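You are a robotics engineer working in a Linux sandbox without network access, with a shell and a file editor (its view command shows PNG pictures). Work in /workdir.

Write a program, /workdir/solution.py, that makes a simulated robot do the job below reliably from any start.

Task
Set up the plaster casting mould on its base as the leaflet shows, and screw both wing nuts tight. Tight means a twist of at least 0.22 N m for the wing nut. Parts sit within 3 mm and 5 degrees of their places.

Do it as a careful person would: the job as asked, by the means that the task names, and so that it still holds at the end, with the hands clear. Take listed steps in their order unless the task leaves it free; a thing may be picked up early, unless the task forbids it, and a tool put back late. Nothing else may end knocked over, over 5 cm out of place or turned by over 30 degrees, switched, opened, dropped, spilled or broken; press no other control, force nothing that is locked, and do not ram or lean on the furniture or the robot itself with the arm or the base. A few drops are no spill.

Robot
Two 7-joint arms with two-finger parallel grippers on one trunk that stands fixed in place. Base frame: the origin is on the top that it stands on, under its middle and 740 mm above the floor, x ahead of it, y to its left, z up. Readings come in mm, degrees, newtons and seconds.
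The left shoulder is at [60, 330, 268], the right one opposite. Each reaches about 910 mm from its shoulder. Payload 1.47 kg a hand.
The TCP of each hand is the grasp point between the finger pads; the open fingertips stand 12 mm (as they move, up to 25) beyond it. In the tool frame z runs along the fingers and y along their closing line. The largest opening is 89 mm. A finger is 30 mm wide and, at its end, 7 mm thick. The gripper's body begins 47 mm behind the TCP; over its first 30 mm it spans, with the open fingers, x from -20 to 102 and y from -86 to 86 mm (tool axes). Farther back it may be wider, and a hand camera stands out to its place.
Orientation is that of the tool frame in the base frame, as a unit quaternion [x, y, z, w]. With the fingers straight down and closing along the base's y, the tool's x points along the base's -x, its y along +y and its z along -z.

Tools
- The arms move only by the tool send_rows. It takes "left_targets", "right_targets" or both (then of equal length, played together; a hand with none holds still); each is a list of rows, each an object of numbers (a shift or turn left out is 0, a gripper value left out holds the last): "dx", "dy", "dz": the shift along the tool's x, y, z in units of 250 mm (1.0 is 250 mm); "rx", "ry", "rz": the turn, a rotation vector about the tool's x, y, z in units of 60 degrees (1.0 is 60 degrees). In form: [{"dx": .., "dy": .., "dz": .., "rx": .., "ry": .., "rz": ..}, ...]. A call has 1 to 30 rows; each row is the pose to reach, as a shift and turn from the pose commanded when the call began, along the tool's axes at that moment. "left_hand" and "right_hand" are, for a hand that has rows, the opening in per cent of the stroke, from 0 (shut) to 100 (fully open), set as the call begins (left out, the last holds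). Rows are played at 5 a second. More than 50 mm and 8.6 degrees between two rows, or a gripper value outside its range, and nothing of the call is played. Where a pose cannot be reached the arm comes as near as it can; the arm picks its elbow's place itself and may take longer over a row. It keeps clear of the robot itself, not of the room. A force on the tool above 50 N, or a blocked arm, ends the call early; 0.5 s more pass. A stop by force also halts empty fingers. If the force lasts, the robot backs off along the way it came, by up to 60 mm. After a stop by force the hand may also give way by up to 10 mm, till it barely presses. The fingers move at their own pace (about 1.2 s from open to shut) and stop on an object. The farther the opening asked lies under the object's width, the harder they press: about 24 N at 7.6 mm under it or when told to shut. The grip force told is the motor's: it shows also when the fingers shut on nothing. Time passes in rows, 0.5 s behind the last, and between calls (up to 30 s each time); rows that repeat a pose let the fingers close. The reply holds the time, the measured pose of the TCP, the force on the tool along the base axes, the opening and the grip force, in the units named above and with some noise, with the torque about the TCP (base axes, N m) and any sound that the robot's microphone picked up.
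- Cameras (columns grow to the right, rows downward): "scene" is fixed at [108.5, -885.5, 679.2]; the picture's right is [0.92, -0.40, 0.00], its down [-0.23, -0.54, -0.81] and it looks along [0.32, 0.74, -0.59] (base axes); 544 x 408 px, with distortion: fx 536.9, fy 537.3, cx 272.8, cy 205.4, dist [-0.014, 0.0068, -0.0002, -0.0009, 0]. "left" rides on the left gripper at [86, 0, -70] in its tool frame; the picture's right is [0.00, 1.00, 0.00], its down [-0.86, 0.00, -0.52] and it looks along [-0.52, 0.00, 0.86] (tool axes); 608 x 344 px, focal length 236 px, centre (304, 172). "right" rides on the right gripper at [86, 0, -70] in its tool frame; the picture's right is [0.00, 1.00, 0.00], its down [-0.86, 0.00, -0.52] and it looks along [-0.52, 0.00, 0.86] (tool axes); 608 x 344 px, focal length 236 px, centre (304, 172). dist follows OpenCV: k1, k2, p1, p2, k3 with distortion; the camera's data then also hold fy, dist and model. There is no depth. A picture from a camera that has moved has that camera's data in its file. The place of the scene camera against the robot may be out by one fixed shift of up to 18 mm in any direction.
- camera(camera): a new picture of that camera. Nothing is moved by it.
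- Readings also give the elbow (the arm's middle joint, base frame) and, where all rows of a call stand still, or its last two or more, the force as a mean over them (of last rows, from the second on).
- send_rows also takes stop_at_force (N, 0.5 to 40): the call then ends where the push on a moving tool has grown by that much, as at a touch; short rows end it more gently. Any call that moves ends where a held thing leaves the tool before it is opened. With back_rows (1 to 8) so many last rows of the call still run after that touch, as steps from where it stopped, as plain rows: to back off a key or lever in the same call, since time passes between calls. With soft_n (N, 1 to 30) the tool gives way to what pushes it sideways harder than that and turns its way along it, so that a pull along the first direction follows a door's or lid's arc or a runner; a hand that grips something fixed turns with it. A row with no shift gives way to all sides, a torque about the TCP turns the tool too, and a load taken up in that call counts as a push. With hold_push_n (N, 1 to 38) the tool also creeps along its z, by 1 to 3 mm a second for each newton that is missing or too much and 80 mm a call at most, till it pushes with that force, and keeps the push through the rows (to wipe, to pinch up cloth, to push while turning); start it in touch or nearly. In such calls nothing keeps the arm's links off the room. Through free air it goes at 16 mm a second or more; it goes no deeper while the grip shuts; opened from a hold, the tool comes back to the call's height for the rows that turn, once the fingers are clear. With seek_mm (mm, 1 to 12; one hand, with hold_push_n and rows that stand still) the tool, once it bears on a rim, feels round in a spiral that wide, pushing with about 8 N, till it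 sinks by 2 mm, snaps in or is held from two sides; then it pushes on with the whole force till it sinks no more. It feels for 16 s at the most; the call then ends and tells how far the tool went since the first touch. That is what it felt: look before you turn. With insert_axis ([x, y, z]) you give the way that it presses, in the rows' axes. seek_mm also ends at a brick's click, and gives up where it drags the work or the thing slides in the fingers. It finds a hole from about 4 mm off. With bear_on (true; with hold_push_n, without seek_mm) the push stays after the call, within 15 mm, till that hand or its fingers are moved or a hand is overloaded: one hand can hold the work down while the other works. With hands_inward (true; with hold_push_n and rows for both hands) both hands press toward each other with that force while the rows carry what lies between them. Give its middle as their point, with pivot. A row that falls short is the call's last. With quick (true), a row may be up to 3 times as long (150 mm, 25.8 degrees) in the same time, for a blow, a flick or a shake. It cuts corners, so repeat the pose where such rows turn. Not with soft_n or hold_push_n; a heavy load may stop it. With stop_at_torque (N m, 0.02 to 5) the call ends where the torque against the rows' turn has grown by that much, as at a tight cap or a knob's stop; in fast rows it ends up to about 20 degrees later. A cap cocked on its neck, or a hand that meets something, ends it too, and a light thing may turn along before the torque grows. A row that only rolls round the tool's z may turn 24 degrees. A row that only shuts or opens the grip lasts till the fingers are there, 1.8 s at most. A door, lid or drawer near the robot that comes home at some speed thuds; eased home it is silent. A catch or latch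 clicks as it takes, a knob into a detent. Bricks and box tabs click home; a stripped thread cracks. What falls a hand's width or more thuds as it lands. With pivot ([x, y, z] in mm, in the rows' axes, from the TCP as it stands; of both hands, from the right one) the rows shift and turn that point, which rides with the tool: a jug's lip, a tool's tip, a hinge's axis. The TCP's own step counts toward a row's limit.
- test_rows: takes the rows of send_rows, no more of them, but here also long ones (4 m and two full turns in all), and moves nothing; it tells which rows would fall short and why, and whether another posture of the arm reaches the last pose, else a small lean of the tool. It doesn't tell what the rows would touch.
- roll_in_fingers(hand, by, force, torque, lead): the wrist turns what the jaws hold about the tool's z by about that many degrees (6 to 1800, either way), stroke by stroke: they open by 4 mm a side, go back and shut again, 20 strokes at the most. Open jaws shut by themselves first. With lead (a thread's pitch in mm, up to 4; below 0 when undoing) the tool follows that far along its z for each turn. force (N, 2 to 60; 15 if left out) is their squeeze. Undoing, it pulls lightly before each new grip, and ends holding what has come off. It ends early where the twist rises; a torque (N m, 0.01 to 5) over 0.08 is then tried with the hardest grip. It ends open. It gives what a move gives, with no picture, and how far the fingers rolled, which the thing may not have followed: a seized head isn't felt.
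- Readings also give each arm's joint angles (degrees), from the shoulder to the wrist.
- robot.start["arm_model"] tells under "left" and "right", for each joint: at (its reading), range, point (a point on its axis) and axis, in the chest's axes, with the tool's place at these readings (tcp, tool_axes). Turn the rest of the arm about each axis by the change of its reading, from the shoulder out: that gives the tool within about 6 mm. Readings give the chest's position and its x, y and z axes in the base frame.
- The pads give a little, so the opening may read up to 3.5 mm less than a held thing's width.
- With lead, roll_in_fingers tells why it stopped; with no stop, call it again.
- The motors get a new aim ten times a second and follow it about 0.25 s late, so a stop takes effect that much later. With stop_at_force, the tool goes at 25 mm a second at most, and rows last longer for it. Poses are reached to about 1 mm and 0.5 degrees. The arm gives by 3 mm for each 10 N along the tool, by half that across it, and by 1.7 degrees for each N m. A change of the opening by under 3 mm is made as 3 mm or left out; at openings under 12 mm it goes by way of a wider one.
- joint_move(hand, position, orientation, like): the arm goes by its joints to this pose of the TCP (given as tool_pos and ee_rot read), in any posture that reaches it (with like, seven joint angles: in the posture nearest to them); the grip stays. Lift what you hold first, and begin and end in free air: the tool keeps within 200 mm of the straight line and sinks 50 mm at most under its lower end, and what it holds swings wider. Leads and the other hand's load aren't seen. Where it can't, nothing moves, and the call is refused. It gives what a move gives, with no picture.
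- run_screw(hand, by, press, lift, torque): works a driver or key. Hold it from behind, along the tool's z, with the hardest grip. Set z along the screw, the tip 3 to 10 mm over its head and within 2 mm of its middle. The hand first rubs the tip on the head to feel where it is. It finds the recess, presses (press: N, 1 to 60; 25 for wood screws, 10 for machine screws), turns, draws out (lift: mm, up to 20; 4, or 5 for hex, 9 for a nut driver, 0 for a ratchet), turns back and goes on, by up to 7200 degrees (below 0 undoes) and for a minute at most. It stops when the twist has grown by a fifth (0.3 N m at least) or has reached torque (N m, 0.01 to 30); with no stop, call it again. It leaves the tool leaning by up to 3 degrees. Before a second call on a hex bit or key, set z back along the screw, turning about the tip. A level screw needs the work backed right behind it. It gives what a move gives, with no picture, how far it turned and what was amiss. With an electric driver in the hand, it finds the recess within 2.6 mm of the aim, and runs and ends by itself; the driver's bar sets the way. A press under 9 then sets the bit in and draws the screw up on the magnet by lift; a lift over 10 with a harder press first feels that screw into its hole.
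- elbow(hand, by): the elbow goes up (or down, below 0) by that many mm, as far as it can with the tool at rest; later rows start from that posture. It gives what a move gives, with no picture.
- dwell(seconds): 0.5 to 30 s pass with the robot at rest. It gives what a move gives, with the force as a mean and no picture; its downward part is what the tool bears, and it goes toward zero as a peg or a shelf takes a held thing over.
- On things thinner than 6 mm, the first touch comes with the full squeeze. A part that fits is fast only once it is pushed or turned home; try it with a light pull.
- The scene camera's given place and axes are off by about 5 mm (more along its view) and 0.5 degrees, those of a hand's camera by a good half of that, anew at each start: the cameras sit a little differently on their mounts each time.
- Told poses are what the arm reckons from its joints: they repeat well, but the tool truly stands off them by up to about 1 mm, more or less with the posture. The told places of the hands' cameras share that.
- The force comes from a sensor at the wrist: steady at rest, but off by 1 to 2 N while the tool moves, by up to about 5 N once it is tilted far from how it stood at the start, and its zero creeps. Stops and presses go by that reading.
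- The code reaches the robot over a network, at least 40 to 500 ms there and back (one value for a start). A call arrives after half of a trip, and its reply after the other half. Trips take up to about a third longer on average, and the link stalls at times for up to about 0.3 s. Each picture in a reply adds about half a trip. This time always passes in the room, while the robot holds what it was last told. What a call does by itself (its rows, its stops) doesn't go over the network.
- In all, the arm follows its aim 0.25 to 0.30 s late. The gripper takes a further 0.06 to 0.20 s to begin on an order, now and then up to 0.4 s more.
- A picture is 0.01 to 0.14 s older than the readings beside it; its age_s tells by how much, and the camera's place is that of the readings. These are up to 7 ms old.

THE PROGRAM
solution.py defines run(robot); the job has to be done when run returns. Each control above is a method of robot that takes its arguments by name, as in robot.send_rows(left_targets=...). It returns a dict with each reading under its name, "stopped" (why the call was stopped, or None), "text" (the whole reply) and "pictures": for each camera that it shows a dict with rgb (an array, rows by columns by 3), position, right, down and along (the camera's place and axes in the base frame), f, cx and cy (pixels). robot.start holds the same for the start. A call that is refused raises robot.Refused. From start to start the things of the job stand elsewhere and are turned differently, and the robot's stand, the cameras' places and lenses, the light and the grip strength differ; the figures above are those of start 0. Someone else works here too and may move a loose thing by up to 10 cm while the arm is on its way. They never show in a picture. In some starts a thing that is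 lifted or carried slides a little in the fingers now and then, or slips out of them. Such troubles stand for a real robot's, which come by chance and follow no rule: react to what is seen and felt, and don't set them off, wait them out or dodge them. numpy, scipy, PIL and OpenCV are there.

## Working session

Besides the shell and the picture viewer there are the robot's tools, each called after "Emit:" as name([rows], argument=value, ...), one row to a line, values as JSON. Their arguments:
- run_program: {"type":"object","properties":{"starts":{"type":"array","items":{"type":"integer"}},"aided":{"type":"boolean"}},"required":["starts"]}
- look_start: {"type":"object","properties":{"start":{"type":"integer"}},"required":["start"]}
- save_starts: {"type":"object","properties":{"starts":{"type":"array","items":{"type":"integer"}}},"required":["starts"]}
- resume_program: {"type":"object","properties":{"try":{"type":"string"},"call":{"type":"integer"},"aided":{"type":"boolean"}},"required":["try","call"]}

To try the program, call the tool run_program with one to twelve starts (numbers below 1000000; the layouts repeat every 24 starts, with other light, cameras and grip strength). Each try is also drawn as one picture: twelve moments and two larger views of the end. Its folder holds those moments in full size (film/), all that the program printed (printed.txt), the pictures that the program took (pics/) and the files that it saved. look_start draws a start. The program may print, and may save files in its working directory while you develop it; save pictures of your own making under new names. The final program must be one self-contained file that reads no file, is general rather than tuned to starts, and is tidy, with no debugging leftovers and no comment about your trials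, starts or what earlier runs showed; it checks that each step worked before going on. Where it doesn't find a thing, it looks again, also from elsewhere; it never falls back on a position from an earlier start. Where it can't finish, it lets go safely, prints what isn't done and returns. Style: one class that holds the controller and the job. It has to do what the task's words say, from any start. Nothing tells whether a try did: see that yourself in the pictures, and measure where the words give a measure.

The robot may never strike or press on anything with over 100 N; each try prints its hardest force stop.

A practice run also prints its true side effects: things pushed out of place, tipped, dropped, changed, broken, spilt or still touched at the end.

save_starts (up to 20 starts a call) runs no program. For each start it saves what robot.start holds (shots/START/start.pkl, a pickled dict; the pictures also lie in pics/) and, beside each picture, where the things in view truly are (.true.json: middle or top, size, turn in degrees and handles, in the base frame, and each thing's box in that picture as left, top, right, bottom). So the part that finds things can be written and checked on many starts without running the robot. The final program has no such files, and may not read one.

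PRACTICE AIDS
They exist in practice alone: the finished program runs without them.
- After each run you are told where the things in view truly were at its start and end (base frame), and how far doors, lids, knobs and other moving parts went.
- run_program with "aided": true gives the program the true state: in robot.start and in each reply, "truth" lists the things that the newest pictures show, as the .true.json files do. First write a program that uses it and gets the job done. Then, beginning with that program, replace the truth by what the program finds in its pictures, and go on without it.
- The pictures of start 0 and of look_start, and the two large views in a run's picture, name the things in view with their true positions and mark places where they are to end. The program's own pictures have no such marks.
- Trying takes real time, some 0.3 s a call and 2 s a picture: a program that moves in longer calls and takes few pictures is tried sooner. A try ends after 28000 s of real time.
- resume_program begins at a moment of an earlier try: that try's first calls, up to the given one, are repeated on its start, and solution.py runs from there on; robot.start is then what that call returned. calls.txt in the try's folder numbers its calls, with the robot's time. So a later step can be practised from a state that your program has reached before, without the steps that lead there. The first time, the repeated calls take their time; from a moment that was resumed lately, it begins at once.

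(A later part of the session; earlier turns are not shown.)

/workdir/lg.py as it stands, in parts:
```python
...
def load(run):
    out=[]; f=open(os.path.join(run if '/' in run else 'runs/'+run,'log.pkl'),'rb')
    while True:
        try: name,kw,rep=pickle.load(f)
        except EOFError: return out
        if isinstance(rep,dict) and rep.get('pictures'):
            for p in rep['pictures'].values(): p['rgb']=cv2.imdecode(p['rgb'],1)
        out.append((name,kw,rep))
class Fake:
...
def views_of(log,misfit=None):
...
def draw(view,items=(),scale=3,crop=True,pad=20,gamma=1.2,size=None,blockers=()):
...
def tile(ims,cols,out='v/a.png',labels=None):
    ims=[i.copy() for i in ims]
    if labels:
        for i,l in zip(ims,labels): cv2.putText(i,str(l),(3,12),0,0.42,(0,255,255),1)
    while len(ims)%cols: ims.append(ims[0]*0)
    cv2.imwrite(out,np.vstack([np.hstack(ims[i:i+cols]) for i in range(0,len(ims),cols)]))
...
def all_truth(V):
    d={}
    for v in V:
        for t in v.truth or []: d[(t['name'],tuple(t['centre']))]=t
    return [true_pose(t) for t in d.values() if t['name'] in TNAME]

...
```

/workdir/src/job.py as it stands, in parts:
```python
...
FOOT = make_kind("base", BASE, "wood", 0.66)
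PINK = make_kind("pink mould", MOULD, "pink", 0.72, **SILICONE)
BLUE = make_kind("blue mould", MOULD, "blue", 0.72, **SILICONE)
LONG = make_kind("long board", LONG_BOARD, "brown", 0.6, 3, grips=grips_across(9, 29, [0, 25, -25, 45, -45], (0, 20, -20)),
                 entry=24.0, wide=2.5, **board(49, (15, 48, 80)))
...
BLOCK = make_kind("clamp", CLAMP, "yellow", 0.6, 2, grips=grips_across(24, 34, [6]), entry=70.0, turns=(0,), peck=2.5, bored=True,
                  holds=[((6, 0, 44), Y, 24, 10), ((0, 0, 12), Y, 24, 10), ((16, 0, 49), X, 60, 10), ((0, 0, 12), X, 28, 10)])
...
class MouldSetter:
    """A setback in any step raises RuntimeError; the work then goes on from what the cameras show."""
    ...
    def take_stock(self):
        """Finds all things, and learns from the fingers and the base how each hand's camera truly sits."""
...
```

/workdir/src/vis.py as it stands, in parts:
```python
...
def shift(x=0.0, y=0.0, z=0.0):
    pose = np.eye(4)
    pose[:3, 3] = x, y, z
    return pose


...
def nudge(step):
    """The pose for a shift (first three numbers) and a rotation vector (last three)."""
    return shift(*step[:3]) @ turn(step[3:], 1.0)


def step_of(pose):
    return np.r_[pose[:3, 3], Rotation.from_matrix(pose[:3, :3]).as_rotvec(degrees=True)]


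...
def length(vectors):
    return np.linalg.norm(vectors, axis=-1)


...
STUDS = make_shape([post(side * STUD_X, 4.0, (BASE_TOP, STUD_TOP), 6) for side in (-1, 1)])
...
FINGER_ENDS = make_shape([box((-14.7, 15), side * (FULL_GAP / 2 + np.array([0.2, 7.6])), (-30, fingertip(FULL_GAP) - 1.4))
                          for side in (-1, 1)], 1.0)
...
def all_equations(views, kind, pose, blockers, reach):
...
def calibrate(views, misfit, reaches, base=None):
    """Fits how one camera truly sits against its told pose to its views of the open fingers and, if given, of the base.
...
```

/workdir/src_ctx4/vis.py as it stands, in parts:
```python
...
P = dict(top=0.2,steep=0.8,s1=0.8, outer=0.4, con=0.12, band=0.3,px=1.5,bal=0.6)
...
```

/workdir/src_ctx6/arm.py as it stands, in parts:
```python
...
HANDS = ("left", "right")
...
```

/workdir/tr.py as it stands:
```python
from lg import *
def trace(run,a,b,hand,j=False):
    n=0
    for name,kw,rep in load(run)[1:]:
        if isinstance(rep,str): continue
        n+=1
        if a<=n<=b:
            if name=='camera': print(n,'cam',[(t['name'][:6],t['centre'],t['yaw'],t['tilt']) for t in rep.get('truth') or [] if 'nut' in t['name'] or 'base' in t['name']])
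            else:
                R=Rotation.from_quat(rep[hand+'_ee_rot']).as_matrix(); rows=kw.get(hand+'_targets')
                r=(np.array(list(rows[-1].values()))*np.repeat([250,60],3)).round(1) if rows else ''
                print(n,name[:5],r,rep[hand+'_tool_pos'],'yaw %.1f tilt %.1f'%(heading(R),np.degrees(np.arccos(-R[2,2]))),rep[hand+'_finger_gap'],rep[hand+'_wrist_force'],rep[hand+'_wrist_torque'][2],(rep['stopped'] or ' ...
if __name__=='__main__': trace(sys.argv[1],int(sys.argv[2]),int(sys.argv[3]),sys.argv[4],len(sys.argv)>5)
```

```bash
cd /workdir && sed -n 128,188p runs/028_start126/log.txt | cut -c1-140; grep -n -A70 "TAKE wing nut" runs/028_start111/log.txt | tail -62 | cut -c1-140
```

```text
TAKE wing nut left grip [-0.  0. 27.  0. -0.  0.] gap 38 cost 6.5 #265
#269    follow [ 344.4  106.9    0.  -134.7] 0.23 wing nut [0.69 0.69]
#271    follow [ 344.5  107.1    0.  -134.7] 0.01 wing nut [0.69 0.69]
#277 held [-0.2 -0.1  0.   0.   0.   1. ]
#277    follow [224.2 -50.    0.3 158.3] 0.08 base [0.79 0.39 0.29]
#279 held [-0.7  0.1 -0.  -0.   0.  -1.1]
#279    follow [224.4 -50.    0.3 158.2] -0.00 base [0.8  0.33 0.29]
#281 peck short -0.1 [-0.1, -0.3, 0.3]
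#282 stroke [329.1 -92.1 104.9 -82.1] [-0.8, -0.8, 3.8] [-0.03, 0.01, 0.03] 16.0
#287 stroke [329.5 -91.   97.5  46.7] [-0.5, -0.8, 0.5] [-0.02, 0.0, -0.05] 16.0
#291 twist [-0.04 -0.04 -0.02 -0.03]
#292 stroke [329.6 -91.   97.5  38.7] [-0.2, -0.4, 0.0] [-0.01, 0.03, 0.08] 16.0
#296 twist [0.05 0.05 0.04 0.04]
#297 stroke [329.6 -91.1  97.5  31. ] [0.5, 0.0, 0.0] [0.0, -0.01, 0.07] 16.0
#301 twist [0.06 0.04 0.04 0.03]
#302 stroke [329.6 -91.2  97.5  22.8] [-0.2, -0.6, 0.1] [0.01, 0.02, 0.09] 16.0
#306 twist [0.07 0.06 0.06 0.06]
#307 stroke [329.7 -91.3  97.5  14.9] [-0.1, -0.3, 0.0] [0.0, 0.0, 0.08] 16.0
#311 twist [0.06 0.06 0.05 0.03]
#312 stroke [329.7 -91.3  97.5   7. ] [0.2, -0.3, 0.1] [0.01, 0.02, 0.09] 16.0
#316 twist [0.05 0.05 0.06 0.04]
#317 stroke [329.7 -91.4  97.5  -1.3] [-0.3, -0.5, 0.1] [0.0, 0.01, 0.08] 16.0
#321 twist [0.07 0.05 0.05 0.06]
#322 stroke [329.7 -91.5  97.5  -9.2] [0.3, 0.0, -0.2] [-0.02, -0.01, 0.08] 16.0
#323 stroke [329.1 -92.   97.4 -81.9] [-1.4, -0.4, 5.4] [0.03, 0.1, 0.07] 16.0
#328 stroke [329.4 -90.9  97.5 -59. ] [-0.5, -0.5, 0.6] [-0.01, 0.02, -0.03] 16.0
#332 twist [-0.02 -0.02 -0.02 -0.01]
#333 stroke [329.4 -90.9  97.5 -67.2] [0.1, 0.1, -0.2] [-0.02, 0.02, 0.04] 16.0
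#337 twist [0.03 0.02 0.03 0.02]
#338 stroke [329.5 -90.9  97.5 -75. ] [-0.1, -0.4, -0.3] [0.0, 0.03, 0.06] 16.0
#342 twist [0.05 0.04 0.04 0.04]
#343 stroke [329.5 -90.9  97.5 -83. ] [0.4, 0.0, -0.5] [0.01, 0.02, 0.08] 16.0
#351 twist [0.01 0.01 0.   0.  ]
#352 stroke [329.4 -91.7 100.7  88.9] [0.1, -0.2, -0.2] [0.0, 0.04, 0.03] 16.0
#356 twist [0. 0. 0. 0.]
#357 stroke [329.3 -91.7 100.7  81.1] [-0.2, 0.0, -0.2] [0.0, 0.03, 0.01] 16.0
#361 twist [ 0.    0.   -0.01 -0.01]
#362 stroke [329.2 -91.7 100.6  73.2] [0.0, 0.2, -0.4] [-0.01, 0.02, 0.03] 16.0
#366 twist [0.02 0.02 0.01 0.01]
#367 stroke [329.2 -91.7 100.6  65. ] [-0.4, 0.1, -0.2] [-0.02, 0.04, 0.03] 16.0
#368 stroke [329.2 -90.4 100.  -81.9] [-0.1, 2.9, 0.5] [0.04, 0.05, 0.04] 16.0
#373 stroke [329.2 -90.7  99.8 -82.3] [-0.2, 3.3, 0.7] [0.01, 0.05, 0.03] 16.0
#378 stroke [329.  -90.6  99.6 -82. ] [-1.1, 2.4, 0.9] [0.01, 0.03, 0.05] 16.0
#383 stroke [328.9 -91.1  99.5 -82.1] [-1.0, 2.5, 0.5] [0.05, 0.03, 0.04] 16.0
#388 stroke [328.9 -91.   99.8 -82.3] [-1.5, 2.4, 0.2] [0.01, -0.03, 0.04] 16.0
#393 stroke [329.1 -91.6  99.5 -81.9] [0.3, 0.3, -0.3] [-0.02, 0.04, 0.03] 16.0
#398 stroke [329.1 -91.3  99.5 -82.1] [-1.2, 2.5, 0.2] [-0.01, 0.03, 0.04] 16.0
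#403 stroke [328.8 -91.2  99.8 -82.1] [-1.2, 2.3, 0.5] [0.1, -0.01, -0.04] 16.0
#408 stroke [329.1 -91.5  99.3 -81.8] [0.0, 0.3, -0.4] [-0.03, 0.02, 0.02] 16.0
#413 stroke [329.  -91.8  99.8  64.1] [0.6, 0.7, 0.0] [0.0, 0.09, -0.15] 15.2
#417 twist [-0.07  0.03  0.    0.01]
#418 stroke [329.  -91.8  99.8  57.4] [-0.3, -0.2, -0.3] [-0.15, 0.08, 0.3] 15.2
#422 twist [0.27 0.   0.01 0.02]
#423 stroke [329.1 -91.8  99.8  49.3] [-0.4, -0.2, 0.1] [0.06, 0.02, 0.26] 15.2
#427 twist [0.2  0.08 0.04 0.02]
#428 stroke [329.  -91.7  99.8  41.6] [-0.5, -0.2, 0.2] [0.1, -0.07, 0.51] 15.6
#432 twist [0.27 0.39 0.15 0.14]
#433 stroke [329.  -91.8  99.8  36.9] [0.0, 0.1, 0.1] [-0.05, 0.21, 0.49] 15.6
#437 twist [0.46 0.32 0.4  0.33]
#440    follow [226.  -50.2   0.3 158.3] 0.09 base [0.8  0.68 0.3 ]
#440 CONFIRM wing nut [0.4 0.6 2.1 0.  0.2 0.1] q0.50 t 843.7
264-#562    follow [239.5  45.5   0.  -75. ] 0.15 wing nut [0.73 0.73]
265:TAKE wing nut left grip [  0.  -0.  27.   0.  -0. 180.] gap 38 cost 5.5 #562
266-#564    follow [238.8  45.    0.  -72.1] -0.00 wing nut [0.76 0.76]
267-#566    follow [238.4  45.    0.  -71.5] 0.03 wing nut [0.69 0.69]
268-   #571 t=1156.1 joint_move ['heard: thud', 'stopped (left hand): the held thing left the tool; the commanded pose is now the measured o
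269-#571 LOSE wing nut [274.7 -20.1 198.4 -45.5]
270-Setback: the wing nut slipped out of the fingers
271-#585 FIND wing nut [263.8  -4.9  -0.4 -96.9] tilt2 0.76 [0.76 0.75]
272-#585 INSPECT [0.93 0.89 0.81 0.89 0.81 0.79 0.75 0.86 0.74 0.75]
273:TAKE wing nut right grip [-0.  0. 27.  0. -0.  0.] gap 38 cost 5.9 #585
274-#588    follow [263.6  -4.8  -0.4 -96.9] 0.00 wing nut [0.74 0.74]
275-#590    follow [263.7  -5.   -0.4 -96.9] -0.05 wing nut [0.68 0.68 0.18]
276-#596 held [-3.8  1.2  2.  -0.   3.2 -1. ]
277-#596    follow [ 222.  -140.8    0.4    1.7] 0.00 base [0.77 0.52 0.52]
278-#598 held [-0.1 -0.   0.   0.   0.  -0. ]
279-#598    follow [ 222.2 -140.8    0.3    1.7] 0.01 base [0.82 0.19 0.17]
280-#600 peck short 0.2 [3.2, 3.1, 1.3]
281-#601 stroke [ 333.3 -139.   103.4    0.6] [4.0, -2.7, 4.7] [-0.17, 0.07, 0.04] 15.2
282-#606 stroke [ 333.9 -137.5   97.5   47.1] [0.8, 0.4, 0.9] [-0.08, 0.09, -0.02] 14.7
283-#610 twist [-0.02 -0.02 -0.01  0.  ]
284-#611 stroke [ 333.9 -137.5   97.5   39.6] [0.7, 0.4, 0.5] [-0.12, 0.07, 0.02] 14.7
285-#615 twist [0.01 0.01 0.01 0.01]
286-#616 stroke [ 333.9 -137.5   97.4   31.4] [0.1, 0.9, 0.3] [-0.08, 0.05, 0.03] 14.7
287-#620 twist [0.01 0.01 0.01 0.01]
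288-#621 stroke [ 333.9 -137.5   97.4   23.7] [1.0, 0.2, 0.4] [-0.1, 0.1, 0.04] 14.7
289-#625 twist [0.03 0.03 0.02 0.02]
290-#626 stroke [ 333.9 -137.5   97.4   15.5] [-0.1, 1.3, 0.7] [-0.13, 0.02, 0.06] 14.7
291-#630 twist [0.03 0.03 0.03 0.02]
292-#631 stroke [ 333.9 -137.5   97.4    7.6] [0.5, 0.6, 0.2] [-0.11, 0.06, 0.08] 14.7
293-#635 twist [0.07 0.05 0.06 0.06]
294-#636 stroke [ 334.  -137.6   97.4   -0.5] [0.4, 0.4, 0.7] [-0.13, 0.05, 0.08] 14.7
295-#644 twist [0.   0.   0.01 0.02]
296-#645 stroke [ 335.1 -137.6   99.9  171.9] [0.3, 0.3, 0.6] [-0.09, 0.05, 0.03] 15.2
297-#646 stroke [ 334.5 -136.9   99.3    0.2] [-2.7, 1.2, 2.0] [-0.01, 0.25, 0.04] 15.2
298-#651 stroke [ 336.3 -137.4   99.4    0.8] [2.8, 0.2, 0.4] [-0.12, 0.06, 0.03] 15.2
299-#656 stroke [ 336.2 -137.4   99.9    0.7] [3.1, 0.3, 0.5] [-0.26, 0.0, 0.03] 15.2
300-#661 stroke [ 336.1 -137.3   99.6    0.5] [2.9, -0.3, 0.5] [-0.12, 0.08, 0.04] 15.2
301-#666 stroke [ 335.9 -137.5   99.8    0.5] [3.1, 0.5, 0.7] [-0.14, 0.07, 0.03] 15.2
302-#671 stroke [ 335.7 -137.3   98.9    0.9] [0.5, 1.1, 0.8] [-0.15, 0.08, -0.04] 15.2
303-#676 stroke [ 335.4 -137.3   99.4    1. ] [0.2, 0.8, 0.7] [-0.08, 0.09, 0.03] 15.2
304-#681 stroke [ 335.9 -137.    99.3    0.7] [0.1, 0.9, 0.8] [-0.11, 0.03, -0.01] 15.2
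305-#686 stroke [ 335.9 -137.1   99.     0.7] [0.2, 0.9, 0.6] [-0.06, 0.07, -0.02] 15.2
306-#691 stroke [ 335.5 -137.4   99.8    1.1] [0.1, 0.9, 0.9] [-0.1, 0.08, 0.02] 15.2
307-#696 stroke [ 335.  -137.3  100.   170.4] [0.2, 0.4, 0.7] [-0.08, 0.04, -0.1] 16.1
308-#700 twist [-0.02 -0.02  0.    0.02]
309-#701 stroke [ 335.  -137.2  100.   162.3] [0.3, 0.6, 0.6] [-0.1, 0.05, 0.03] 16.1
310-#705 twist [-0.04 -0.06 -0.09 -0.04]
311-#706 stroke [ 335.  -137.2  100.   154.2] [0.6, 1.0, 0.7] [-0.15, 0.07, -0.02] 15.2
312-#710 twist [-0.12 -0.06 -0.07 -0.09]
313-#711 stroke [ 335.  -137.2  100.   147.4] [1.0, -0.3, 0.5] [-0.07, 0.03, 0.46] 15.6
314-#715 twist [0.26 0.2  0.2  0.16]
315-#716 stroke [ 335.  -137.2  100.   141.4] [1.3, 0.0, 0.6] [-0.13, 0.01, 0.52] 15.6
316-#720 twist [0.39 0.24 0.21 0.18]
317-#721 stroke [ 335.1 -137.3  100.   137. ] [0.9, -0.5, 1.5] [-0.01, 0.29, 0.64] 15.6
318-#725 twist [0.5  0.34 0.25 0.26]
319-#726 stroke [ 335.1 -137.3  100.   134.4] [0.0, 0.1, 1.3] [-0.08, 0.05, 0.68] 15.6
320-#730 twist [0.44 0.46 0.31 0.24]
321-#733    follow [ 222.7 -140.6    0.3    1.6] -0.00 base [0.8  0.42 0.22]
322-#733 CONFIRM wing nut [ 0.3  0.2  0.3  0.  -0.2  0.2] q0.51 t 1399.8
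323-   REFUSED joint_move it found no way there; nothing moved
324-#747 INSPECT [0.9  0.85 0.77 0.82 0.8  0.76 0.72 0.82 0.35 0.79 0.77]
325-The mould is set up and both wing nuts are tight.
```

```bash
cd /workdir && grep -n -A45 "def run_down" src_ctx6/job.py; for r in 027_start100 027_start101 027_start102 027_start105 028_start124 028_start103 028_start113; do echo $r; grep -A3 -B0 "peck" runs/$r/log.txt | grep stroke | cut -c1-100; done
```

```text
552:    def run_down(self, hand, start):
553-        """Turns the nut on in strokes of half a turn, and by small steps once it resists, till it is tight."""
554-        strokes, wary, idle = 0, 0, self.reading[hand + "_wrist_torque"][2]
555-        for _ in range(90):
556-            turned = wrap(heading(start) - heading(self.tool(hand)) - 90) + 90
557-            if turned > 175:
558-                strokes, turned = strokes + 1, turned - 180
559-                self.roll_back(hand, start @ turn(Z, turned))
560-                idle = self.reading[hand + "_wrist_torque"][2]
561-                self.set_gap(hand, 0)
562-                if not 12 < self.gap(hand) < 24 or strokes > 24:
563-                    break
564-            if wary:
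565-                twist = self.twist(hand) - idle
566-                if twist > TIGHT:
567-                    return True
568-                wary -= twist < 0.1
569-                self.roll(hand, np.clip((TIGHT - twist) * 40, 3, 8), 4)
570-            elif strokes in (0, 1, 16, 17):
571-                wary = 7 * (not self.roll(hand, 180 - turned, 12, hold_push_n=4.0, stop_at_torque=0.12))
572-            else:
573-                wary = 7 * (not self.roll(hand, 180 - turned, sink=PITCH / 2, stop_at_torque=0.12))
574-            self.note("stroke", hand)
575-        return False
576-
577-    def screw(self, kind, seat):
578-        self.fetch(kind, seat, SWEEP)
579-        hand, nut = self.load.hand, self.load.part
580-        seat = raised(self.insert(seat, SWEEP), CLAMP_TOP)
581-        start = shift(z=1) @ self.base.pose @ seat @ kind.grips[0].pose
582-        start = min((start, start @ turn(Z, 180)), key=partial(apart, NUT, self.aim[hand]))
583-        self.load = None
584-        tight = self.run_down(hand, start)
585-        self.set_gap(hand, PAST_WINGS)
586-        seat = seat @ turn(Z, heading(self.tool(hand)) + 21 - heading(start))
587-        self.move(hand, shift(z=50) @ self.aim[hand])
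588-        views, nut.pose = [self.picture(hand)], self.base.pose @ seat
589-        self.follow(self.base, views)
590-        self.sits(nut, seat, views)
591-        print("tight", tight)
592-        nut.seat, nut.pose = seat, self.base.pose @ seat
593-
594-    # ------------------------------------------------------------ the job
595-
596-    def steps(self):
597-        """The leaflet's steps: what goes where on the base."""
027_start100
#437 stroke [ 317.6 -173.5  105.3 -134.9] [1.8, 2.7, 3.9] [0.09, 0.03, 0.01] 15.9
#442 stroke [ 316.7 -173.9   98.  -134.5] [-0.6, -1.3, 3.4] [0.1, 0.13, 0.02] 15.9
#447 stroke [ 316.2 -173.7   99.2 -135. ] [-2.6, -0.6, 1.2] [0.06, 0.14, 0.04] 15.9
#582 stroke [ 102.6 -116.8  105.   -15.1] [0.7, -4.2, 4.7] [-0.05, -0.07, 0.06] 15.9
#587 stroke [ 101.7 -116.5   98.7  -14.7] [4.5, -2.3, 3.8] [0.05, -0.14, 0.07] 15.9
#592 stroke [ 101.  -116.1   98.4  -14.6] [0.1, -0.9, 0.7] [0.07, -0.06, 0.05] 15.9
027_start101
#394 stroke [ 237.3 -311.3  104.2  -28.5] [-3.7, 3.9, 4.0] [-0.12, 0.05, 0.02] 16.0
#399 stroke [ 239.8 -313.2   97.6  -28.1] [-1.9, 6.5, 3.5] [-0.13, -0.02, 0.03] 15.6
#404 stroke [ 238.9 -315.1   98.2  -28.4] [-2.3, -2.5, 1.2] [-0.14, -0.01, 0.04] 15.6
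#562 stroke [234.2 -89.9 105.1 -29.3] [-1.6, -0.9, 4.1] [-0.09, -0.04, 0.02] 16.0
#567 stroke [234.6 -89.8  98.7 -28.4] [0.0, -3.3, 4.6] [-0.13, -0.06, 0.03] 16.0
#572 stroke [233.2 -88.7  98.2 -28.8] [-0.4, -2.9, 0.9] [-0.14, 0.0, 0.03] 16.0
027_start102
#261 stroke [328.  -92.6 105.9 -22. ] [-1.3, -0.7, 3.3] [0.07, -0.07, 0.04] 16.0
#266 stroke [328.8 -93.1  99.5 -22. ] [2.1, -2.1, 2.7] [0.09, 0.0, 0.03] 16.0
#271 stroke [328.3 -92.8  99.4 -22.1] [0.1, -0.3, 0.4] [0.14, -0.03, 0.04] 16.0
#393 stroke [ 121.3   -7.6  104.2 -112.4] [-0.7, 1.0, 2.9] [0.06, 0.02, 0.04] 16.0
#398 stroke [ 120.9   -8.9   99.1 -112.2] [-2.8, -1.1, 3.8] [0.06, 0.02, 0.04] 16.0
#403 stroke [ 121.1   -5.7   97.6 -112. ] [-4.2, -0.3, 0.3] [-0.12, 0.08, 0.08] 16.0
027_start105
#278 stroke [ 324.4 -138.8  104.5  -17. ] [-3.5, 1.6, 3.3] [-0.02, -0.03, 0.02] 16.0
#283 stroke [ 325.4 -138.8   98.9  -16.8] [-5.1, 2.7, 1.9] [-0.03, 0.02, 0.02] 16.0
#288 stroke [ 326.5 -139.7   99.8  -17.2] [-3.4, 2.1, 1.1] [-0.03, 0.01, 0.01] 16.0
#410 stroke [ 111.3  -72.4  104.4 -107. ] [1.1, 3.1, 4.1] [0.17, -0.05, 0.01] 16.0
#415 stroke [ 111.3  -73.9   98.8 -107.5] [0.6, 2.6, 4.1] [0.16, 0.06, -0.01] 15.7
#420 stroke [ 109.4  -74.9  100.8 -107.2] [-1.1, -2.4, 0.5] [-0.07, 0.14, 0.01] 15.4
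028_start124
#249 stroke [ 315.  -173.3  104.4  -73.3] [-1.4, -0.2, 3.0] [0.03, 0.1, 0.03] 16.0
#406 stroke [  97.7 -121.1  104.3  -15.2] [-4.6, 0.4, 2.3] [0.06, -0.06, 0.06] 16.0
028_start103
#289 stroke [ 242.8 -275.6  104.1  -87.4] [-0.9, 2.1, 5.5] [0.05, 0.03, 0.05] 15.2
#421 stroke [230.1 -54.1 104.6  32. ] [-0.6, -0.2, 3.4] [-0.03, 0.03, 0.06] 16.0
028_start113
#294 stroke [ 261.7 -432.3  105.7  -95.1] [1.5, 3.4, 0.3] [0.13, 0.04, 0.01] 15.2
#426 stroke [ 276.  -209.7  107.1  -94.9] [-1.5, -5.1, 2.8] [-0.08, 0.07, 0.05] 16.1
```

```bash
cd /workdir && python tr.py 028_start126 280 288 left | cut -c1-200;  python tr.py 028_start126 408 433 left | cut -c1-200 | grep -v dwell
```

```text
280 send_ [ 0.5  0.  19.   0.  -0.   1.2] [329.1, -90.6, 118.2] yaw 98.2 tilt 0.2 16.0 [0.1, 0.1, -0.2] 0.0  
281 send_ [ 0.   0.  14.5 -0.   0.   0. ] [328.7, -90.7, 105.3] yaw 98.2 tilt 0.2 16.0 [-0.1, -0.3, 0.3] 0.01 stopped in row 8 (left hand): the force  
282 send_ [  0.    0.    0.    0.    0.  180.1] [329.1, -92.1, 104.9] yaw -82.1 tilt 0.3 16.0 [-0.8, -0.8, 3.8] 0.03  
283 send_ [0. 0. 0. 0. 0. 0.] [329.1, -92.1, 104.8] yaw -82.2 tilt 0.3 46.0 [0.1, -0.1, -0.1] 0.0  
284 send_ [  -0.3   -0.3    4.9    0.     0.  -180. ] [329.4, -90.6, 97.4] yaw 98.1 tilt 0.2 46.0 [-0.1, 0.0, -0.1] 0.01  
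285 send_ [-0.   0.   0.  -0.   0.3 -0. ] [329.7, -90.5, 97.2] yaw 98.2 tilt 0.2 46.0 [0.1, -0.3, -0.3] 0.01  
286 send_ [0. 0. 0. 0. 0. 0.] [329.0, -90.9, 97.6] yaw 98.1 tilt 0.3 16.0 [-2.2, -0.9, 1.1] -0.01  
287 send_ [  0.    0.    0.    0.    0.  179.7] [329.5, -91.0, 97.5] yaw 46.7 tilt 0.0 16.0 [-0.5, -0.8, 0.5] -0.05 stopped in row 5 (left hand): the torque 
288 dwell  [329.5, -91.0, 97.5] yaw 46.7 tilt 0.0 16.0 [-0.2, -0.4, 0.1] -0.04  
408 send_ [  0.    0.    0.5   0.    0.  179.7] [329.1, -91.5, 99.3] yaw -81.8 tilt 0.2 16.0 [0.0, 0.3, -0.4] 0.02  
409 send_ [0. 0. 0. 0. 0. 0.] [329.1, -91.5, 99.2] yaw -81.8 tilt 0.2 46.0 [0.1, 0.0, -0.4] 0.01  
410 send_ [  -0.    -0.    -0.5    0.     0.  -180.1] [329.4, -91.7, 100.0] yaw 98.1 tilt 0.3 46.0 [0.0, 0.0, -0.3] 0.01  
411 send_ [ 0. -0. -0.  0.  0.  0.] [329.1, -91.9, 99.9] yaw 98.0 tilt 0.3 46.0 [0.0, -0.1, -0.4] 0.0  
412 send_ [0. 0. 0. 0. 0. 0.] [329.2, -91.9, 99.9] yaw 98.0 tilt 0.3 16.0 [0.3, 0.0, -0.4] 0.02  
413 send_ [  0.    0.    0.5   0.    0.  180.1] [329.0, -91.8, 99.8] yaw 64.1 tilt 0.0 15.2 [0.6, 0.7, 0.0] -0.15 stopped in row 3 (left hand): the torque 
418 send_ [0. 0. 0. 0. 0. 8.] [329.0, -91.8, 99.8] yaw 57.4 tilt 0.1 15.2 [-0.3, -0.2, -0.3] 0.3  
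423 send_ [0. 0. 0. 0. 0. 8.] [329.1, -91.8, 99.8] yaw 49.3 tilt 0.3 15.2 [-0.4, -0.2, 0.1] 0.26  
428 send_ [0. 0. 0. 0. 0. 8.] [329.0, -91.7, 99.8] yaw 41.6 tilt 0.1 15.6 [-0.5, -0.2, 0.2] 0.51  
433 send_ [0.  0.  0.  0.  0.  4.9] [329.0, -91.8, 99.8] yaw 36.9 tilt 0.2 15.6 [0.0, 0.1, 0.1] 0.49  
```

```bash
cd /workdir && for r in 028_start124 028_start126 028_start103 028_start111 028_start113 027_start100 027_start101 027_start109; do echo $r; grep -B12 "CONFIRM wing" runs/$r/log.txt | grep -E "twist|CONFIRM" | sed -E 's/#[0-9]+ //; s/twist //; s/CONFIRM wing nut.*/|\n/' | tr -d '\n' | sed 's/|/\n/g'; done
```

```text
028_start124
[0.17 0.18 0.17 0.18][0.12 0.21 0.09 0.09][0.34 0.27 0.18 0.19][0.38 0.31 0.25 0.24][0.46 0.33 0.34 0.3 ][0.52 0.4  0.33 0.34]
[0.05 0.06 0.08 0.06][-0.03 -0.04 -0.01 -0.05][-0.09 -0.04 -0.12 -0.05][0.3  0.34 0.3  0.3 ][0.42 0.36 0.24 0.27][0.63 0.31 0.27 0.33]
028_start126
[-0.07  0.03  0.    0.01][0.27 0.   0.01 0.02][0.2  0.08 0.04 0.02][0.27 0.39 0.15 0.14][0.46 0.32 0.4  0.33]
[-0.03 -0.02 -0.03 -0.07][0.11 0.1  0.06 0.09][0.2  0.14 0.17 0.17][0.24 0.17 0.17 0.23][0.35 0.22 0.34 0.35][0.51 0.32 0.33 0.24]
028_start103
[-0.05 -0.03 -0.05 -0.04][0.2  0.16 0.2  0.19][0.43 0.23 0.27 0.27][0.39 0.29 0.34 0.33][0.34 0.26 0.43 0.31][0.53 0.31 0.44 0.28]
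[ 0.01  0.09 -0.03  0.08][0.07 0.09 0.16 0.11][0.23 0.13 0.11 0.13][0.29 0.32 0.31 0.13][0.33 0.43 0.4  0.25][0.55 0.37 0.43 0.27]
028_start111
[-0.05 -0.07 -0.03 -0.06][0.1  0.11 0.02 0.09][0.23 0.16 0.12 0.13][0.28 0.4  0.27 0.16][0.56 0.49 0.41 0.39]
[-0.04 -0.06 -0.09 -0.04][-0.12 -0.06 -0.07 -0.09][0.26 0.2  0.2  0.16][0.39 0.24 0.21 0.18][0.5  0.34 0.25 0.26][0.44 0.46 0.31 0.24]
028_start113
[0.   0.03 0.   0.04][-0.02 -0.03 -0.02  0.  ][-0.03 -0.04 -0.04 -0.08][0.45 0.33 0.15 0.35][0.31 0.29 0.19 0.16][0.37 0.51 0.47 0.25]
[-0.02 -0.02 -0.02 -0.03][-0.06 -0.06 -0.02 -0.03][0.12 0.15 0.13 0.12][0.41 0.38 0.36 0.3 ][0.4 0.4 0.3 0.3][0.57 0.41 0.39 0.37]
027_start100
[0.31 0.21 0.21 0.09][0.4  0.36 0.21 0.11][0.32 0.23 0.26 0.32][0.49 0.31 0.39 0.15][0.52 0.31 0.39 0.21][0.59 0.53 0.35 0.39]
[-0.04 -0.08 -0.06  0.  ][0.1  0.04 0.12 0.03][0.38 0.39 0.33 0.22][0.38 0.32 0.41 0.33][0.45 0.31 0.42 0.29][0.44 0.55 0.49 0.35]
027_start101
[0.32 0.16 0.23 0.22][0.24 0.26 0.24 0.21][0.18 0.3  0.33 0.16][0.24 0.39 0.18 0.32][0.55 0.22 0.22 0.27][0.41 0.53 0.44 0.42]
[0.08 0.05 0.09 0.12][0.21 0.1  0.1  0.18][0.29 0.16 0.28 0.13][0.37 0.43 0.22 0.33][0.38 0.34 0.24 0.32][0.55 0.43 0.3  0.23]
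027_start109
[-0.02 -0.06 -0.03 -0.02][0.12 0.01 0.15 0.12][0.2  0.22 0.05 0.15][0.29 0.26 0.11 0.05][0.51 0.44 0.25 0.31]
[-0.09 -0.04 -0.04 -0.03][0.15 0.17 0.13 0.1 ][0.21 0.16 0.18 0.12][0.3  0.27 0.29 0.21][0.34 0.31 0.3  0.29][0.38 0.35 0.38 0.34]
```

```bash
cd /workdir && sed -n '/#191 INSPECT/,$p' runs/028_start112/log.txt | grep -v follow | cut -c1-140 | sed -n '1,200p' | tail -n +22 | head -40; grep -c . runs/028_start112/log.txt; grep Setback runs/028_start112/log.txt | uniq -c; head -13 runs/028_start112/log.txt | cut -c1-100
```

```text
#275 CONFIRM clamp [-0.3  0.1  1.8  0.1 -0.4  0. ] q0.47 t 648.7
TAKE clamp right grip [ 6.  0. 59.  0. -0.  0.] gap 46 cost 5.6 #275
#287 held [-0.2 -0.  -0.1  0.   0.   0. ]
#289 held [ 0.1 -0.  -0.1  0.   0.   0. ]
#291 peck short 70.1 [-1.0, 0.4, 0.5]
   #292 t=696.7 send_rows ['the right tool went since the first touch: [-2.1, 0.6, -69.9]']
#292 seek short 0.3 [-1.2, -0.7, 6.7]
#295 CONFIRM clamp [ 0.7 -0.1 -0.   0.  -0.2  0.1] q0.69 t 699.7
TAKE wing nut left grip [  0.  21.  21. -35. -35. -85.] gap 58 cost 16.9 #295
   REFUSED joint_move it found no way there; nothing moved
TAKE wing nut left grip [  0.  21.  21. -35. -35. -85.] gap 58 cost 18.4 #297
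   REFUSED joint_move it found no way there; nothing moved
TAKE wing nut left grip [  0.  21.  21. -35. -35. -85.] gap 58 cost 19.9 #297
   REFUSED joint_move it found no way there; nothing moved
TAKE wing nut left grip [  0.  21.  21. -35. -35. -85.] gap 58 cost 21.4 #297
   REFUSED joint_move it found no way there; nothing moved
TAKE wing nut left grip [  0.  21.  21. -35. -35. -85.] gap 58 cost 22.9 #297
   REFUSED joint_move it found no way there; nothing moved
TAKE wing nut left grip [  0.  21.  21. -35. -35. -85.] gap 58 cost 24.4 #297
   REFUSED joint_move it found no way there; nothing moved
Setback: no grip brings the wing nut to its place
TAKE wing nut left grip [  0.  21.  21. -35. -35. -85.] gap 58 cost 25.9 #297
   REFUSED joint_move it found no way there; nothing moved
TAKE wing nut left grip [  0.  21.  21. -35. -35. -85.] gap 58 cost 27.4 #297
   REFUSED joint_move it found no way there; nothing moved
TAKE wing nut left grip [  0.  21.  21. -35. -35. -85.] gap 58 cost 28.9 #297
   REFUSED joint_move it found no way there; nothing moved
TAKE wing nut left grip [  0.  21.  21. -35. -35. -85.] gap 58 cost 30.4 #297
   REFUSED joint_move it found no way there; nothing moved
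TAKE wing nut left grip [  0.  21.  21. -35. -35. -85.] gap 58 cost 31.9 #297
   REFUSED joint_move it found no way there; nothing moved
TAKE wing nut left grip [  0.  21.  21. -35. -35. -85.] gap 58 cost 33.4 #297
   REFUSED joint_move it found no way there; nothing moved
Setback: no grip brings the wing nut to its place
TAKE wing nut left grip [  0.  21.  21. -35. -35. -85.] gap 58 cost 34.9 #297
   REFUSED joint_move it found no way there; nothing moved
TAKE wing nut left grip [  0.  21.  21. -35. -35. -85.] gap 58 cost 36.4 #297
   REFUSED joint_move it found no way there; nothing moved
TAKE wing nut left grip [  0.  21.  21. -35. -35. -85.] gap 58 cost 37.9 #297
   REFUSED joint_move it found no way there; nothing moved
346
      1 Setback: the long board doesn't seem to sit in its place
      1 Setback: the long board is not to be seen
      1 Setback: the end board slipped out of the fingers
     17 Setback: no grip brings the wing nut to its place
#14 find base [ 228.1 -115.    -0.1   -0.5] tilt0 0.74 [0.43 0.41]
#32 find pink mould [415.3 200.5   0.   24.5] tilt0 0.87 [0.57 0.5 ]
#32 find blue mould [255.6 152.2   0.    7.2] tilt0 0.90 [0.66 0.56]
#32 find long board [ 497.2 -115.5    6.    89.7] tilt0 0.78 [0.77 0.77]
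#32 find long board [ 457.3 -115.5    6.    90. ] tilt0 0.77 [0.77 0.45]
#32 find long board [ 417.4 -115.7    6.    89.9] tilt0 0.77 [0.45 0.44]
#32 find end board [ 279.8 -304.7    6.1   -0.1] tilt0 0.78 [0.74 0.55]
#32 find end board [ 279.7 -346.8    6.1    0. ] tilt0 0.79 [0.55 0.52]
#32 find clamp [ 470.  -265.9   -0.   142.5] tilt0 0.88 [0.86 0.74]
#32 find clamp [ 431.8 -415.3   -0.    17. ] tilt0 0.86 [0.74 0.48]
#32 find wing nut [ 78.4 159.6   8.1 122.7] tilt90 0.83 [0.78 0.66]
#32 find wing nut [ 450.5   12.3    7.9 -156.1] tilt90 0.78 [0.56 0.56]
TAKE blue mould left grip [-0.  0. 25.  0. -0.  0.] gap 69 cost 5.4 #33
```

```bash
cd /workdir && cat > t45.py <<'E'
from lg import *
for run in sys.argv[1:]:
    log=load(run); job=MouldSetter(Fake(log)); t0=time.time()
    old=job.adjust
    def adj(h,views,g,r,base=None):
        old(h,views,g,r,base); print(run,h,len(views),step_of(job.misfit[h]).round(2), 'sharp %.2f'%calibrate(views,job.misfit[h],(1.5,),base)[1])
    job.adjust=adj
    job.take_stock()
    T=all_truth([Record(truth=r[2].get('truth')) for r in log[:40] if r[0]=='camera'])
    for p in [job.base]+job.parts:
        if p.pose is not None:
            n,t=min(T,key=lambda nt:length((nt[1]-p.pose)[:2,3])); print(n,(p.pose-t)[:2,3].round(1),end='; ')
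    print()
E
python t45.py 028_start110 028_start112 028_start111
```

```text
028_start110 left 3 [ 4.07  3.62 -0.98 -0.06  0.09 -0.11] sharp 0.29
028_start110 right 3 [-3.58 -1.57  4.05  0.01 -0.08  0.04] sharp 0.53
028_start110 right 6 [-3.86 -1.95  4.27 -0.24  0.09  0.11] sharp 0.40
028_start110 left 6 [ 3.12  3.83 -1.58  0.28  0.51  0.01] sharp 0.27
base [1.6 0.5]; pink [0.9 0.1]; long [0.3 0.4]; long [0.2 0.7]; long [0.6 0.3]; end [0.1 0.5]; end [0.3 0.1]; clamp [-0.   0.6]; clamp [0.9 0.4]; nut [0.5 0.4]; 
028_start112 left 3 [-2.25  0.98  2.67 -0.04  0.04  0.22] sharp 0.43
028_start112 right 3 [-1.34 -1.01 -2.54 -0.06 -0.08 -0.15] sharp 0.54
028_start112 right 6 [-0.79 -1.59 -2.34 -0.4  -0.28 -0.02] sharp 0.35
028_start112 left 6 [-2.26  1.66  2.37  0.24  0.14  0.38] sharp 0.19
base [ 2.1 -0. ]; pink [ 0.3 -0.5]; blue [-0.4  0.2]; long [ 0.2 -0.5]; long [ 0.3 -0.5]; long [ 0.4 -0.7]; end [-0.2 -0.7]; end [-0.3 -0.8]; clamp [ 0.2 -0.3]; clamp [ 0.1 -0.6]; nut [-1.  -0.4]; nut [-0.2 -0.4]; 
028_start111 left 3 [ 3.77 -0.48  0.72 -0.01  0.09  0.13] sharp 0.51
028_start111 right 3 [-1.49  0.72  4.36 -0.03 -0.05 -0.  ] sharp 0.55
028_start111 right 6 [-1.14  0.96  4.23  0.11 -0.2   0.04] sharp 0.30
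028_start111 left 6 [ 4.39 -0.56  0.68 -0.03 -0.21  0.12] sharp 0.28
base [-1.5 -1.1]; pink [ 0.5 -0.7]; blue [ 1.  -0.4]; long [ 0.9 -0.8]; long [ 0.6 -0.6]; long [ 0.4 -1.1]; end [-0.5 -0.2]; end [-0.7 -0.4]; clamp [-0.8 -0.3]; clamp [-0.5 -0.3]; nut [1.2 0.7]; nut [ 0.6 -0.1]; 
```

```bash
cd /workdir && cat > t46.py <<'E'
from lg import *
run=sys.argv[1]; h=sys.argv[2]
log=load(run)[:int(sys.argv[3])]; job,V=views_of(log); V=[v for v in V if v.hand==h]
T=all_truth(V); K={'pink':PINK,'blue':BLUE,'base':FOOT,'clamp':BLOCK,'long':LONG}
T=[(K[n],p) for n,p in T if n in K]
def fit(m,reaches):
    likely=np.array([3,3,3,.4,.4,.4]); total=step_of(m)/likely
    for reach in reaches:
        for v in V: v.pose=v.told@nudge(total*likely)
        eq=[all_equations(V,k,p,[(STUDS,p)] if k is FOOT else [],reach) for k,p in T]
        e,w,s,bp,bc=map(np.concatenate,zip(*eq)); S=bc*likely
        total+=np.linalg.solve(S.T@(S*w[:,None])+np.eye(6),S.T@(e*w)-total)
    return nudge(total*likely),s.mean()
for g in ([0,0,0],[4,4,0],[-4,4,0],[4,-4,0],[-4,-4,0]):
    m,s=fit(shift(*g),(7,5,4,3,2,2,1.5)); print(step_of(m).round(2),round(s,2))
ims=[draw(v,[(k.shape,p) for k,p in T]+[(FINGER_ENDS,v.tool)],crop=False,scale=1.3) for v in V[:4]]
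tile(ims,2)
E
python t46.py 028_start110 left 62
```

```text
[ 0.58 -2.07 -3.12 -0.22  0.04 -0.04] 0.22
[ 3.2   0.65 -2.54 -0.26  0.13  0.09] 0.19
[-1.77  0.68 -1.17 -0.32 -0.15  0.21] 0.17
[ 2.25 -3.56 -5.51 -0.28 -0.    0.14] 0.25
[-0.61 -4.08 -0.99 -0.18 -0.19 -0.09] 0.19
```

View /workdir/v/a.png

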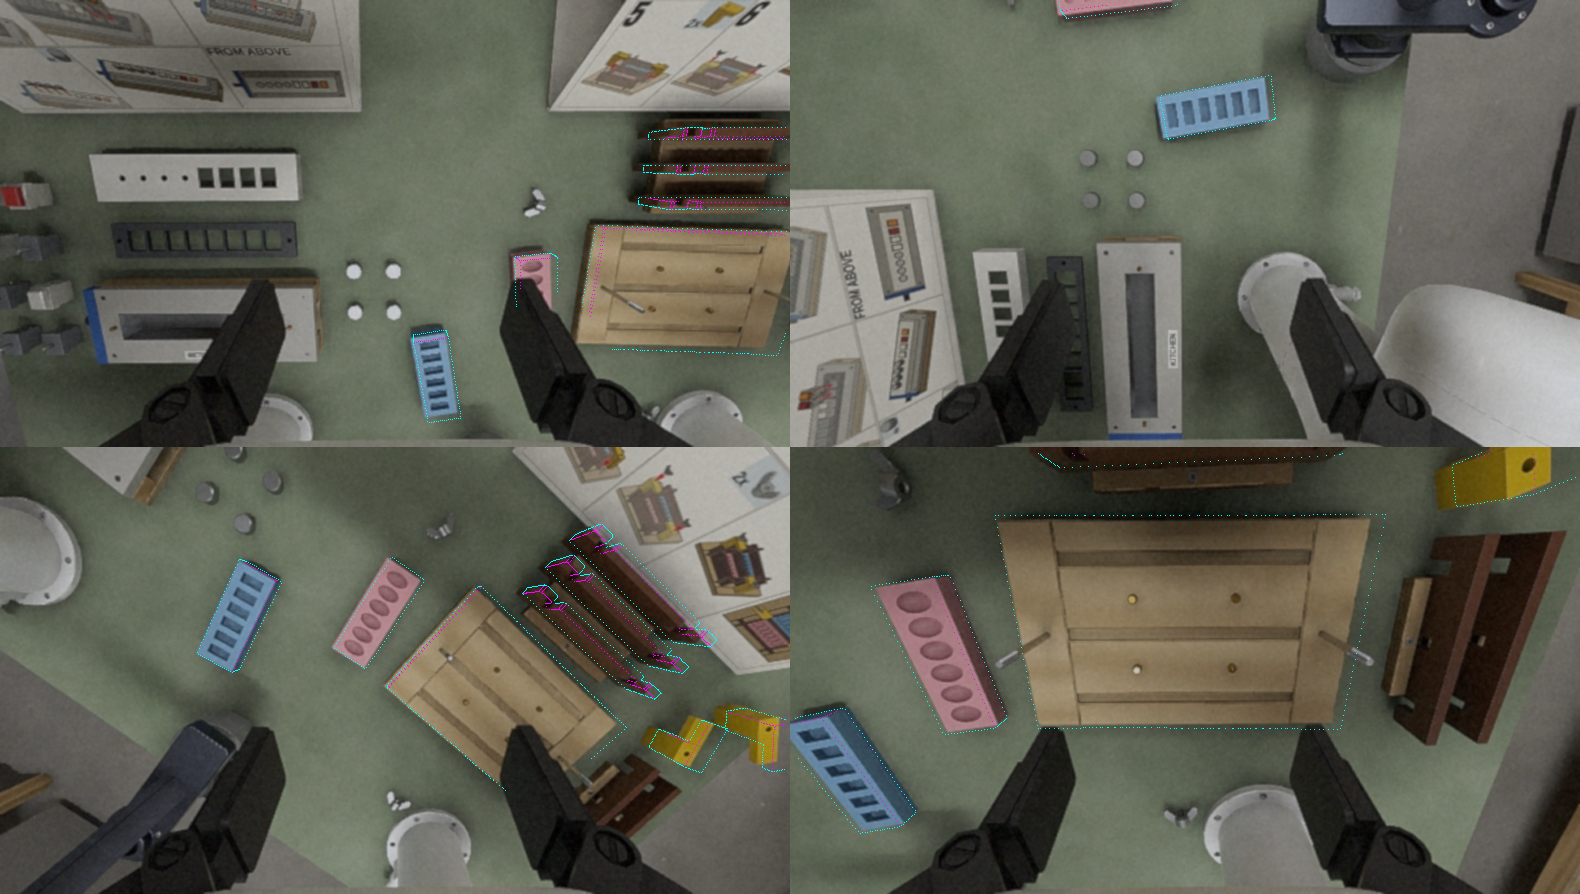

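```bash
cd /workdir && cat > t47.py <<'E'
from lg import *
for r in sorted(glob.glob('runs/02[78]_*')+glob.glob('runs/01[45]_*')):
    f=open(r+'/log.pkl','rb'); P=pickle.load(f)[2]['pictures']
    print(r[5:],*[(h[0],round(P[h]['f'],1),P[h].get('fy'),P[h]['cx'],P[h]['cy'],P[h].get('model'),P[h].get('dist')) for h in HANDS])
E
python t47.py | cut -c1-220
```

```text
014_start0 ('l', 236.1, None, 304.0, 172.0, None, None) ('r', 236.1, None, 304.0, 172.0, None, None)
014_start15 ('l', 236.1, None, 304.0, 172.0, None, None) ('r', 236.1, None, 304.0, 172.0, None, None)
014_start17 ('l', 236.1, None, 304.0, 172.0, None, None) ('r', 236.1, None, 304.0, 172.0, None, None)
014_start8 ('l', 236.1, None, 304.0, 172.0, None, None) ('r', 236.1, None, 304.0, 172.0, None, None)
015_start25 ('l', 236.1, None, 304.0, 172.0, None, None) ('r', 236.1, None, 304.0, 172.0, None, None)
015_start27 ('l', 236.1, None, 304.0, 172.0, None, None) ('r', 236.1, None, 304.0, 172.0, None, None)
015_start29 ('l', 236.1, None, 304.0, 172.0, None, None) ('r', 236.1, None, 304.0, 172.0, None, None)
015_start30 ('l', 236.1, None, 304.0, 172.0, None, None) ('r', 236.1, None, 304.0, 172.0, None, None)
015_start34 ('l', 236.1, None, 304.0, 172.0, None, None) ('r', 236.1, None, 304.0, 172.0, None, None)
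015_start38 ('l', 236.1, None, 304.0, 172.0, None, None) ('r', 236.1, None, 304.0, 172.0, None, None)
015_start42 ('l', 236.1, None, 304.0, 172.0, None, None) ('r', 236.1, None, 304.0, 172.0, None, None)
015_start43 ('l', 236.1, None, 304.0, 172.0, None, None) ('r', 236.1, None, 304.0, 172.0, None, None)
015_start44 ('l', 236.1, None, 304.0, 172.0, None, None) ('r', 236.1, None, 304.0, 172.0, None, None)
015_start46 ('l', 236.1, None, 304.0, 172.0, None, None) ('r', 236.1, None, 304.0, 172.0, None, None)
027_start100 ('l', 236.1, None, 304.0, 172.0, None, None) ('r', 236.1, None, 304.0, 172.0, None, None)
027_start101 ('l', 236.1, None, 304.0, 172.0, None, None) ('r', 236.1, None, 304.0, 172.0, None, None)
027_start102 ('l', 236.1, None, 304.0, 172.0, None, None) ('r', 236.1, None, 304.0, 172.0, None, None)
027_start103 ('l', 236.1, None, 304.0, 172.0, None, None) ('r', 236.1, None, 304.0, 172.0, None, None)
027_start105 ('l', 236.1, None, 304.0, 172.0, None, None) ('r', 236.1, None, 304.0, 172.0, None, None)
027_start106 ('l', 236.1, None, 304.0, 172.0, None, None) ('r', 236.1, None, 304.0, 172.0, None, None)
027_start107 ('l', 236.1, None, 304.0, 172.0, None, None) ('r', 236.1, None, 304.0, 172.0, None, None)
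027_start109 ('l', 236.1, None, 304.0, 172.0, None, None) ('r', 236.1, None, 304.0, 172.0, None, None)
028_start103 ('l', 236.1, None, 304.0, 172.0, None, None) ('r', 236.1, None, 304.0, 172.0, None, None)
028_start106 ('l', 236.1, None, 304.0, 172.0, None, None) ('r', 236.1, None, 304.0, 172.0, None, None)
028_start110 ('l', 236.1, None, 304.0, 172.0, None, None) ('r', 236.1, None, 304.0, 172.0, None, None)
028_start111 ('l', 236.1, None, 304.0, 172.0, None, None) ('r', 236.1, None, 304.0, 172.0, None, None)
028_start112 ('l', 236.1, None, 304.0, 172.0, None, None) ('r', 236.1, None, 304.0, 172.0, None, None)
028_start113 ('l', 236.1, None, 304.0, 172.0, None, None) ('r', 236.1, None, 304.0, 172.0, None, None)
028_start124 ('l', 236.1, None, 304.0, 172.0, None, None) ('r', 236.1, None, 304.0, 172.0, None, None)
028_start126 ('l', 236.1, None, 304.0, 172.0, None, None) ('r', 236.1, None, 304.0, 172.0, None, None)
```

```bash
cd /workdir && cat > t46.py <<'E'
from lg import *
run=sys.argv[1]; h=sys.argv[2]
log=load(run)[:int(sys.argv[3])]; job,V=views_of(log); V=[v for v in V if v.hand==h]
T=all_truth(V); K={'pink':PINK,'blue':BLUE,'base':FOOT,'clamp':BLOCK}
T=[(K[n],p) for n,p in T if n in K]
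def fit(m,reaches):
    likely=np.array([6,6,6,1,1,1]); total=step_of(m)/likely
    for reach in reaches:
        for v in V: v.pose=v.told@nudge(total*likely)
        eq=[all_equations(V,k,p,[(STUDS,p)] if k is FOOT else [],reach) for k,p in T]
        e,w,s,bp,bc=map(np.concatenate,zip(*eq)); S=bc*likely
        total+=np.linalg.solve(S.T@(S*w[:,None])+np.eye(6),S.T@(e*w)-total)
    return nudge(total*likely),s.mean()
R=[]
for g in ([0,0,0],[4,0,-8],[-4,0,-8],[0,4,-8],[0,-4,-8]):
    m,s=fit(shift(*g),(12,12,9,9,7,7,5,4,3,2,2,1.5)); print(step_of(m).round(2),round(s,2)); R.append((s,m))
m=max(R,key=lambda r:r[0])[1]
for v in V: v.pose=v.told@m; v.blockers=[]
ims=[draw(v,[(k.shape,p) for k,p in T]+[(FINGER_ENDS,v.tool)],crop=False,scale=1.3) for v in V[:4]]
tile(ims,2)
E
python t46.py 028_start110 left 62
```

```text
[  0.69  -0.68 -10.22   0.02   0.26   0.24] 0.54
[  0.69  -0.68 -10.22   0.02   0.26   0.24] 0.54
[  0.69  -0.68 -10.22   0.02   0.26   0.24] 0.54
[  0.69  -0.68 -10.22   0.02   0.26   0.24] 0.54
[  0.69  -0.68 -10.22   0.02   0.26   0.24] 0.54
```

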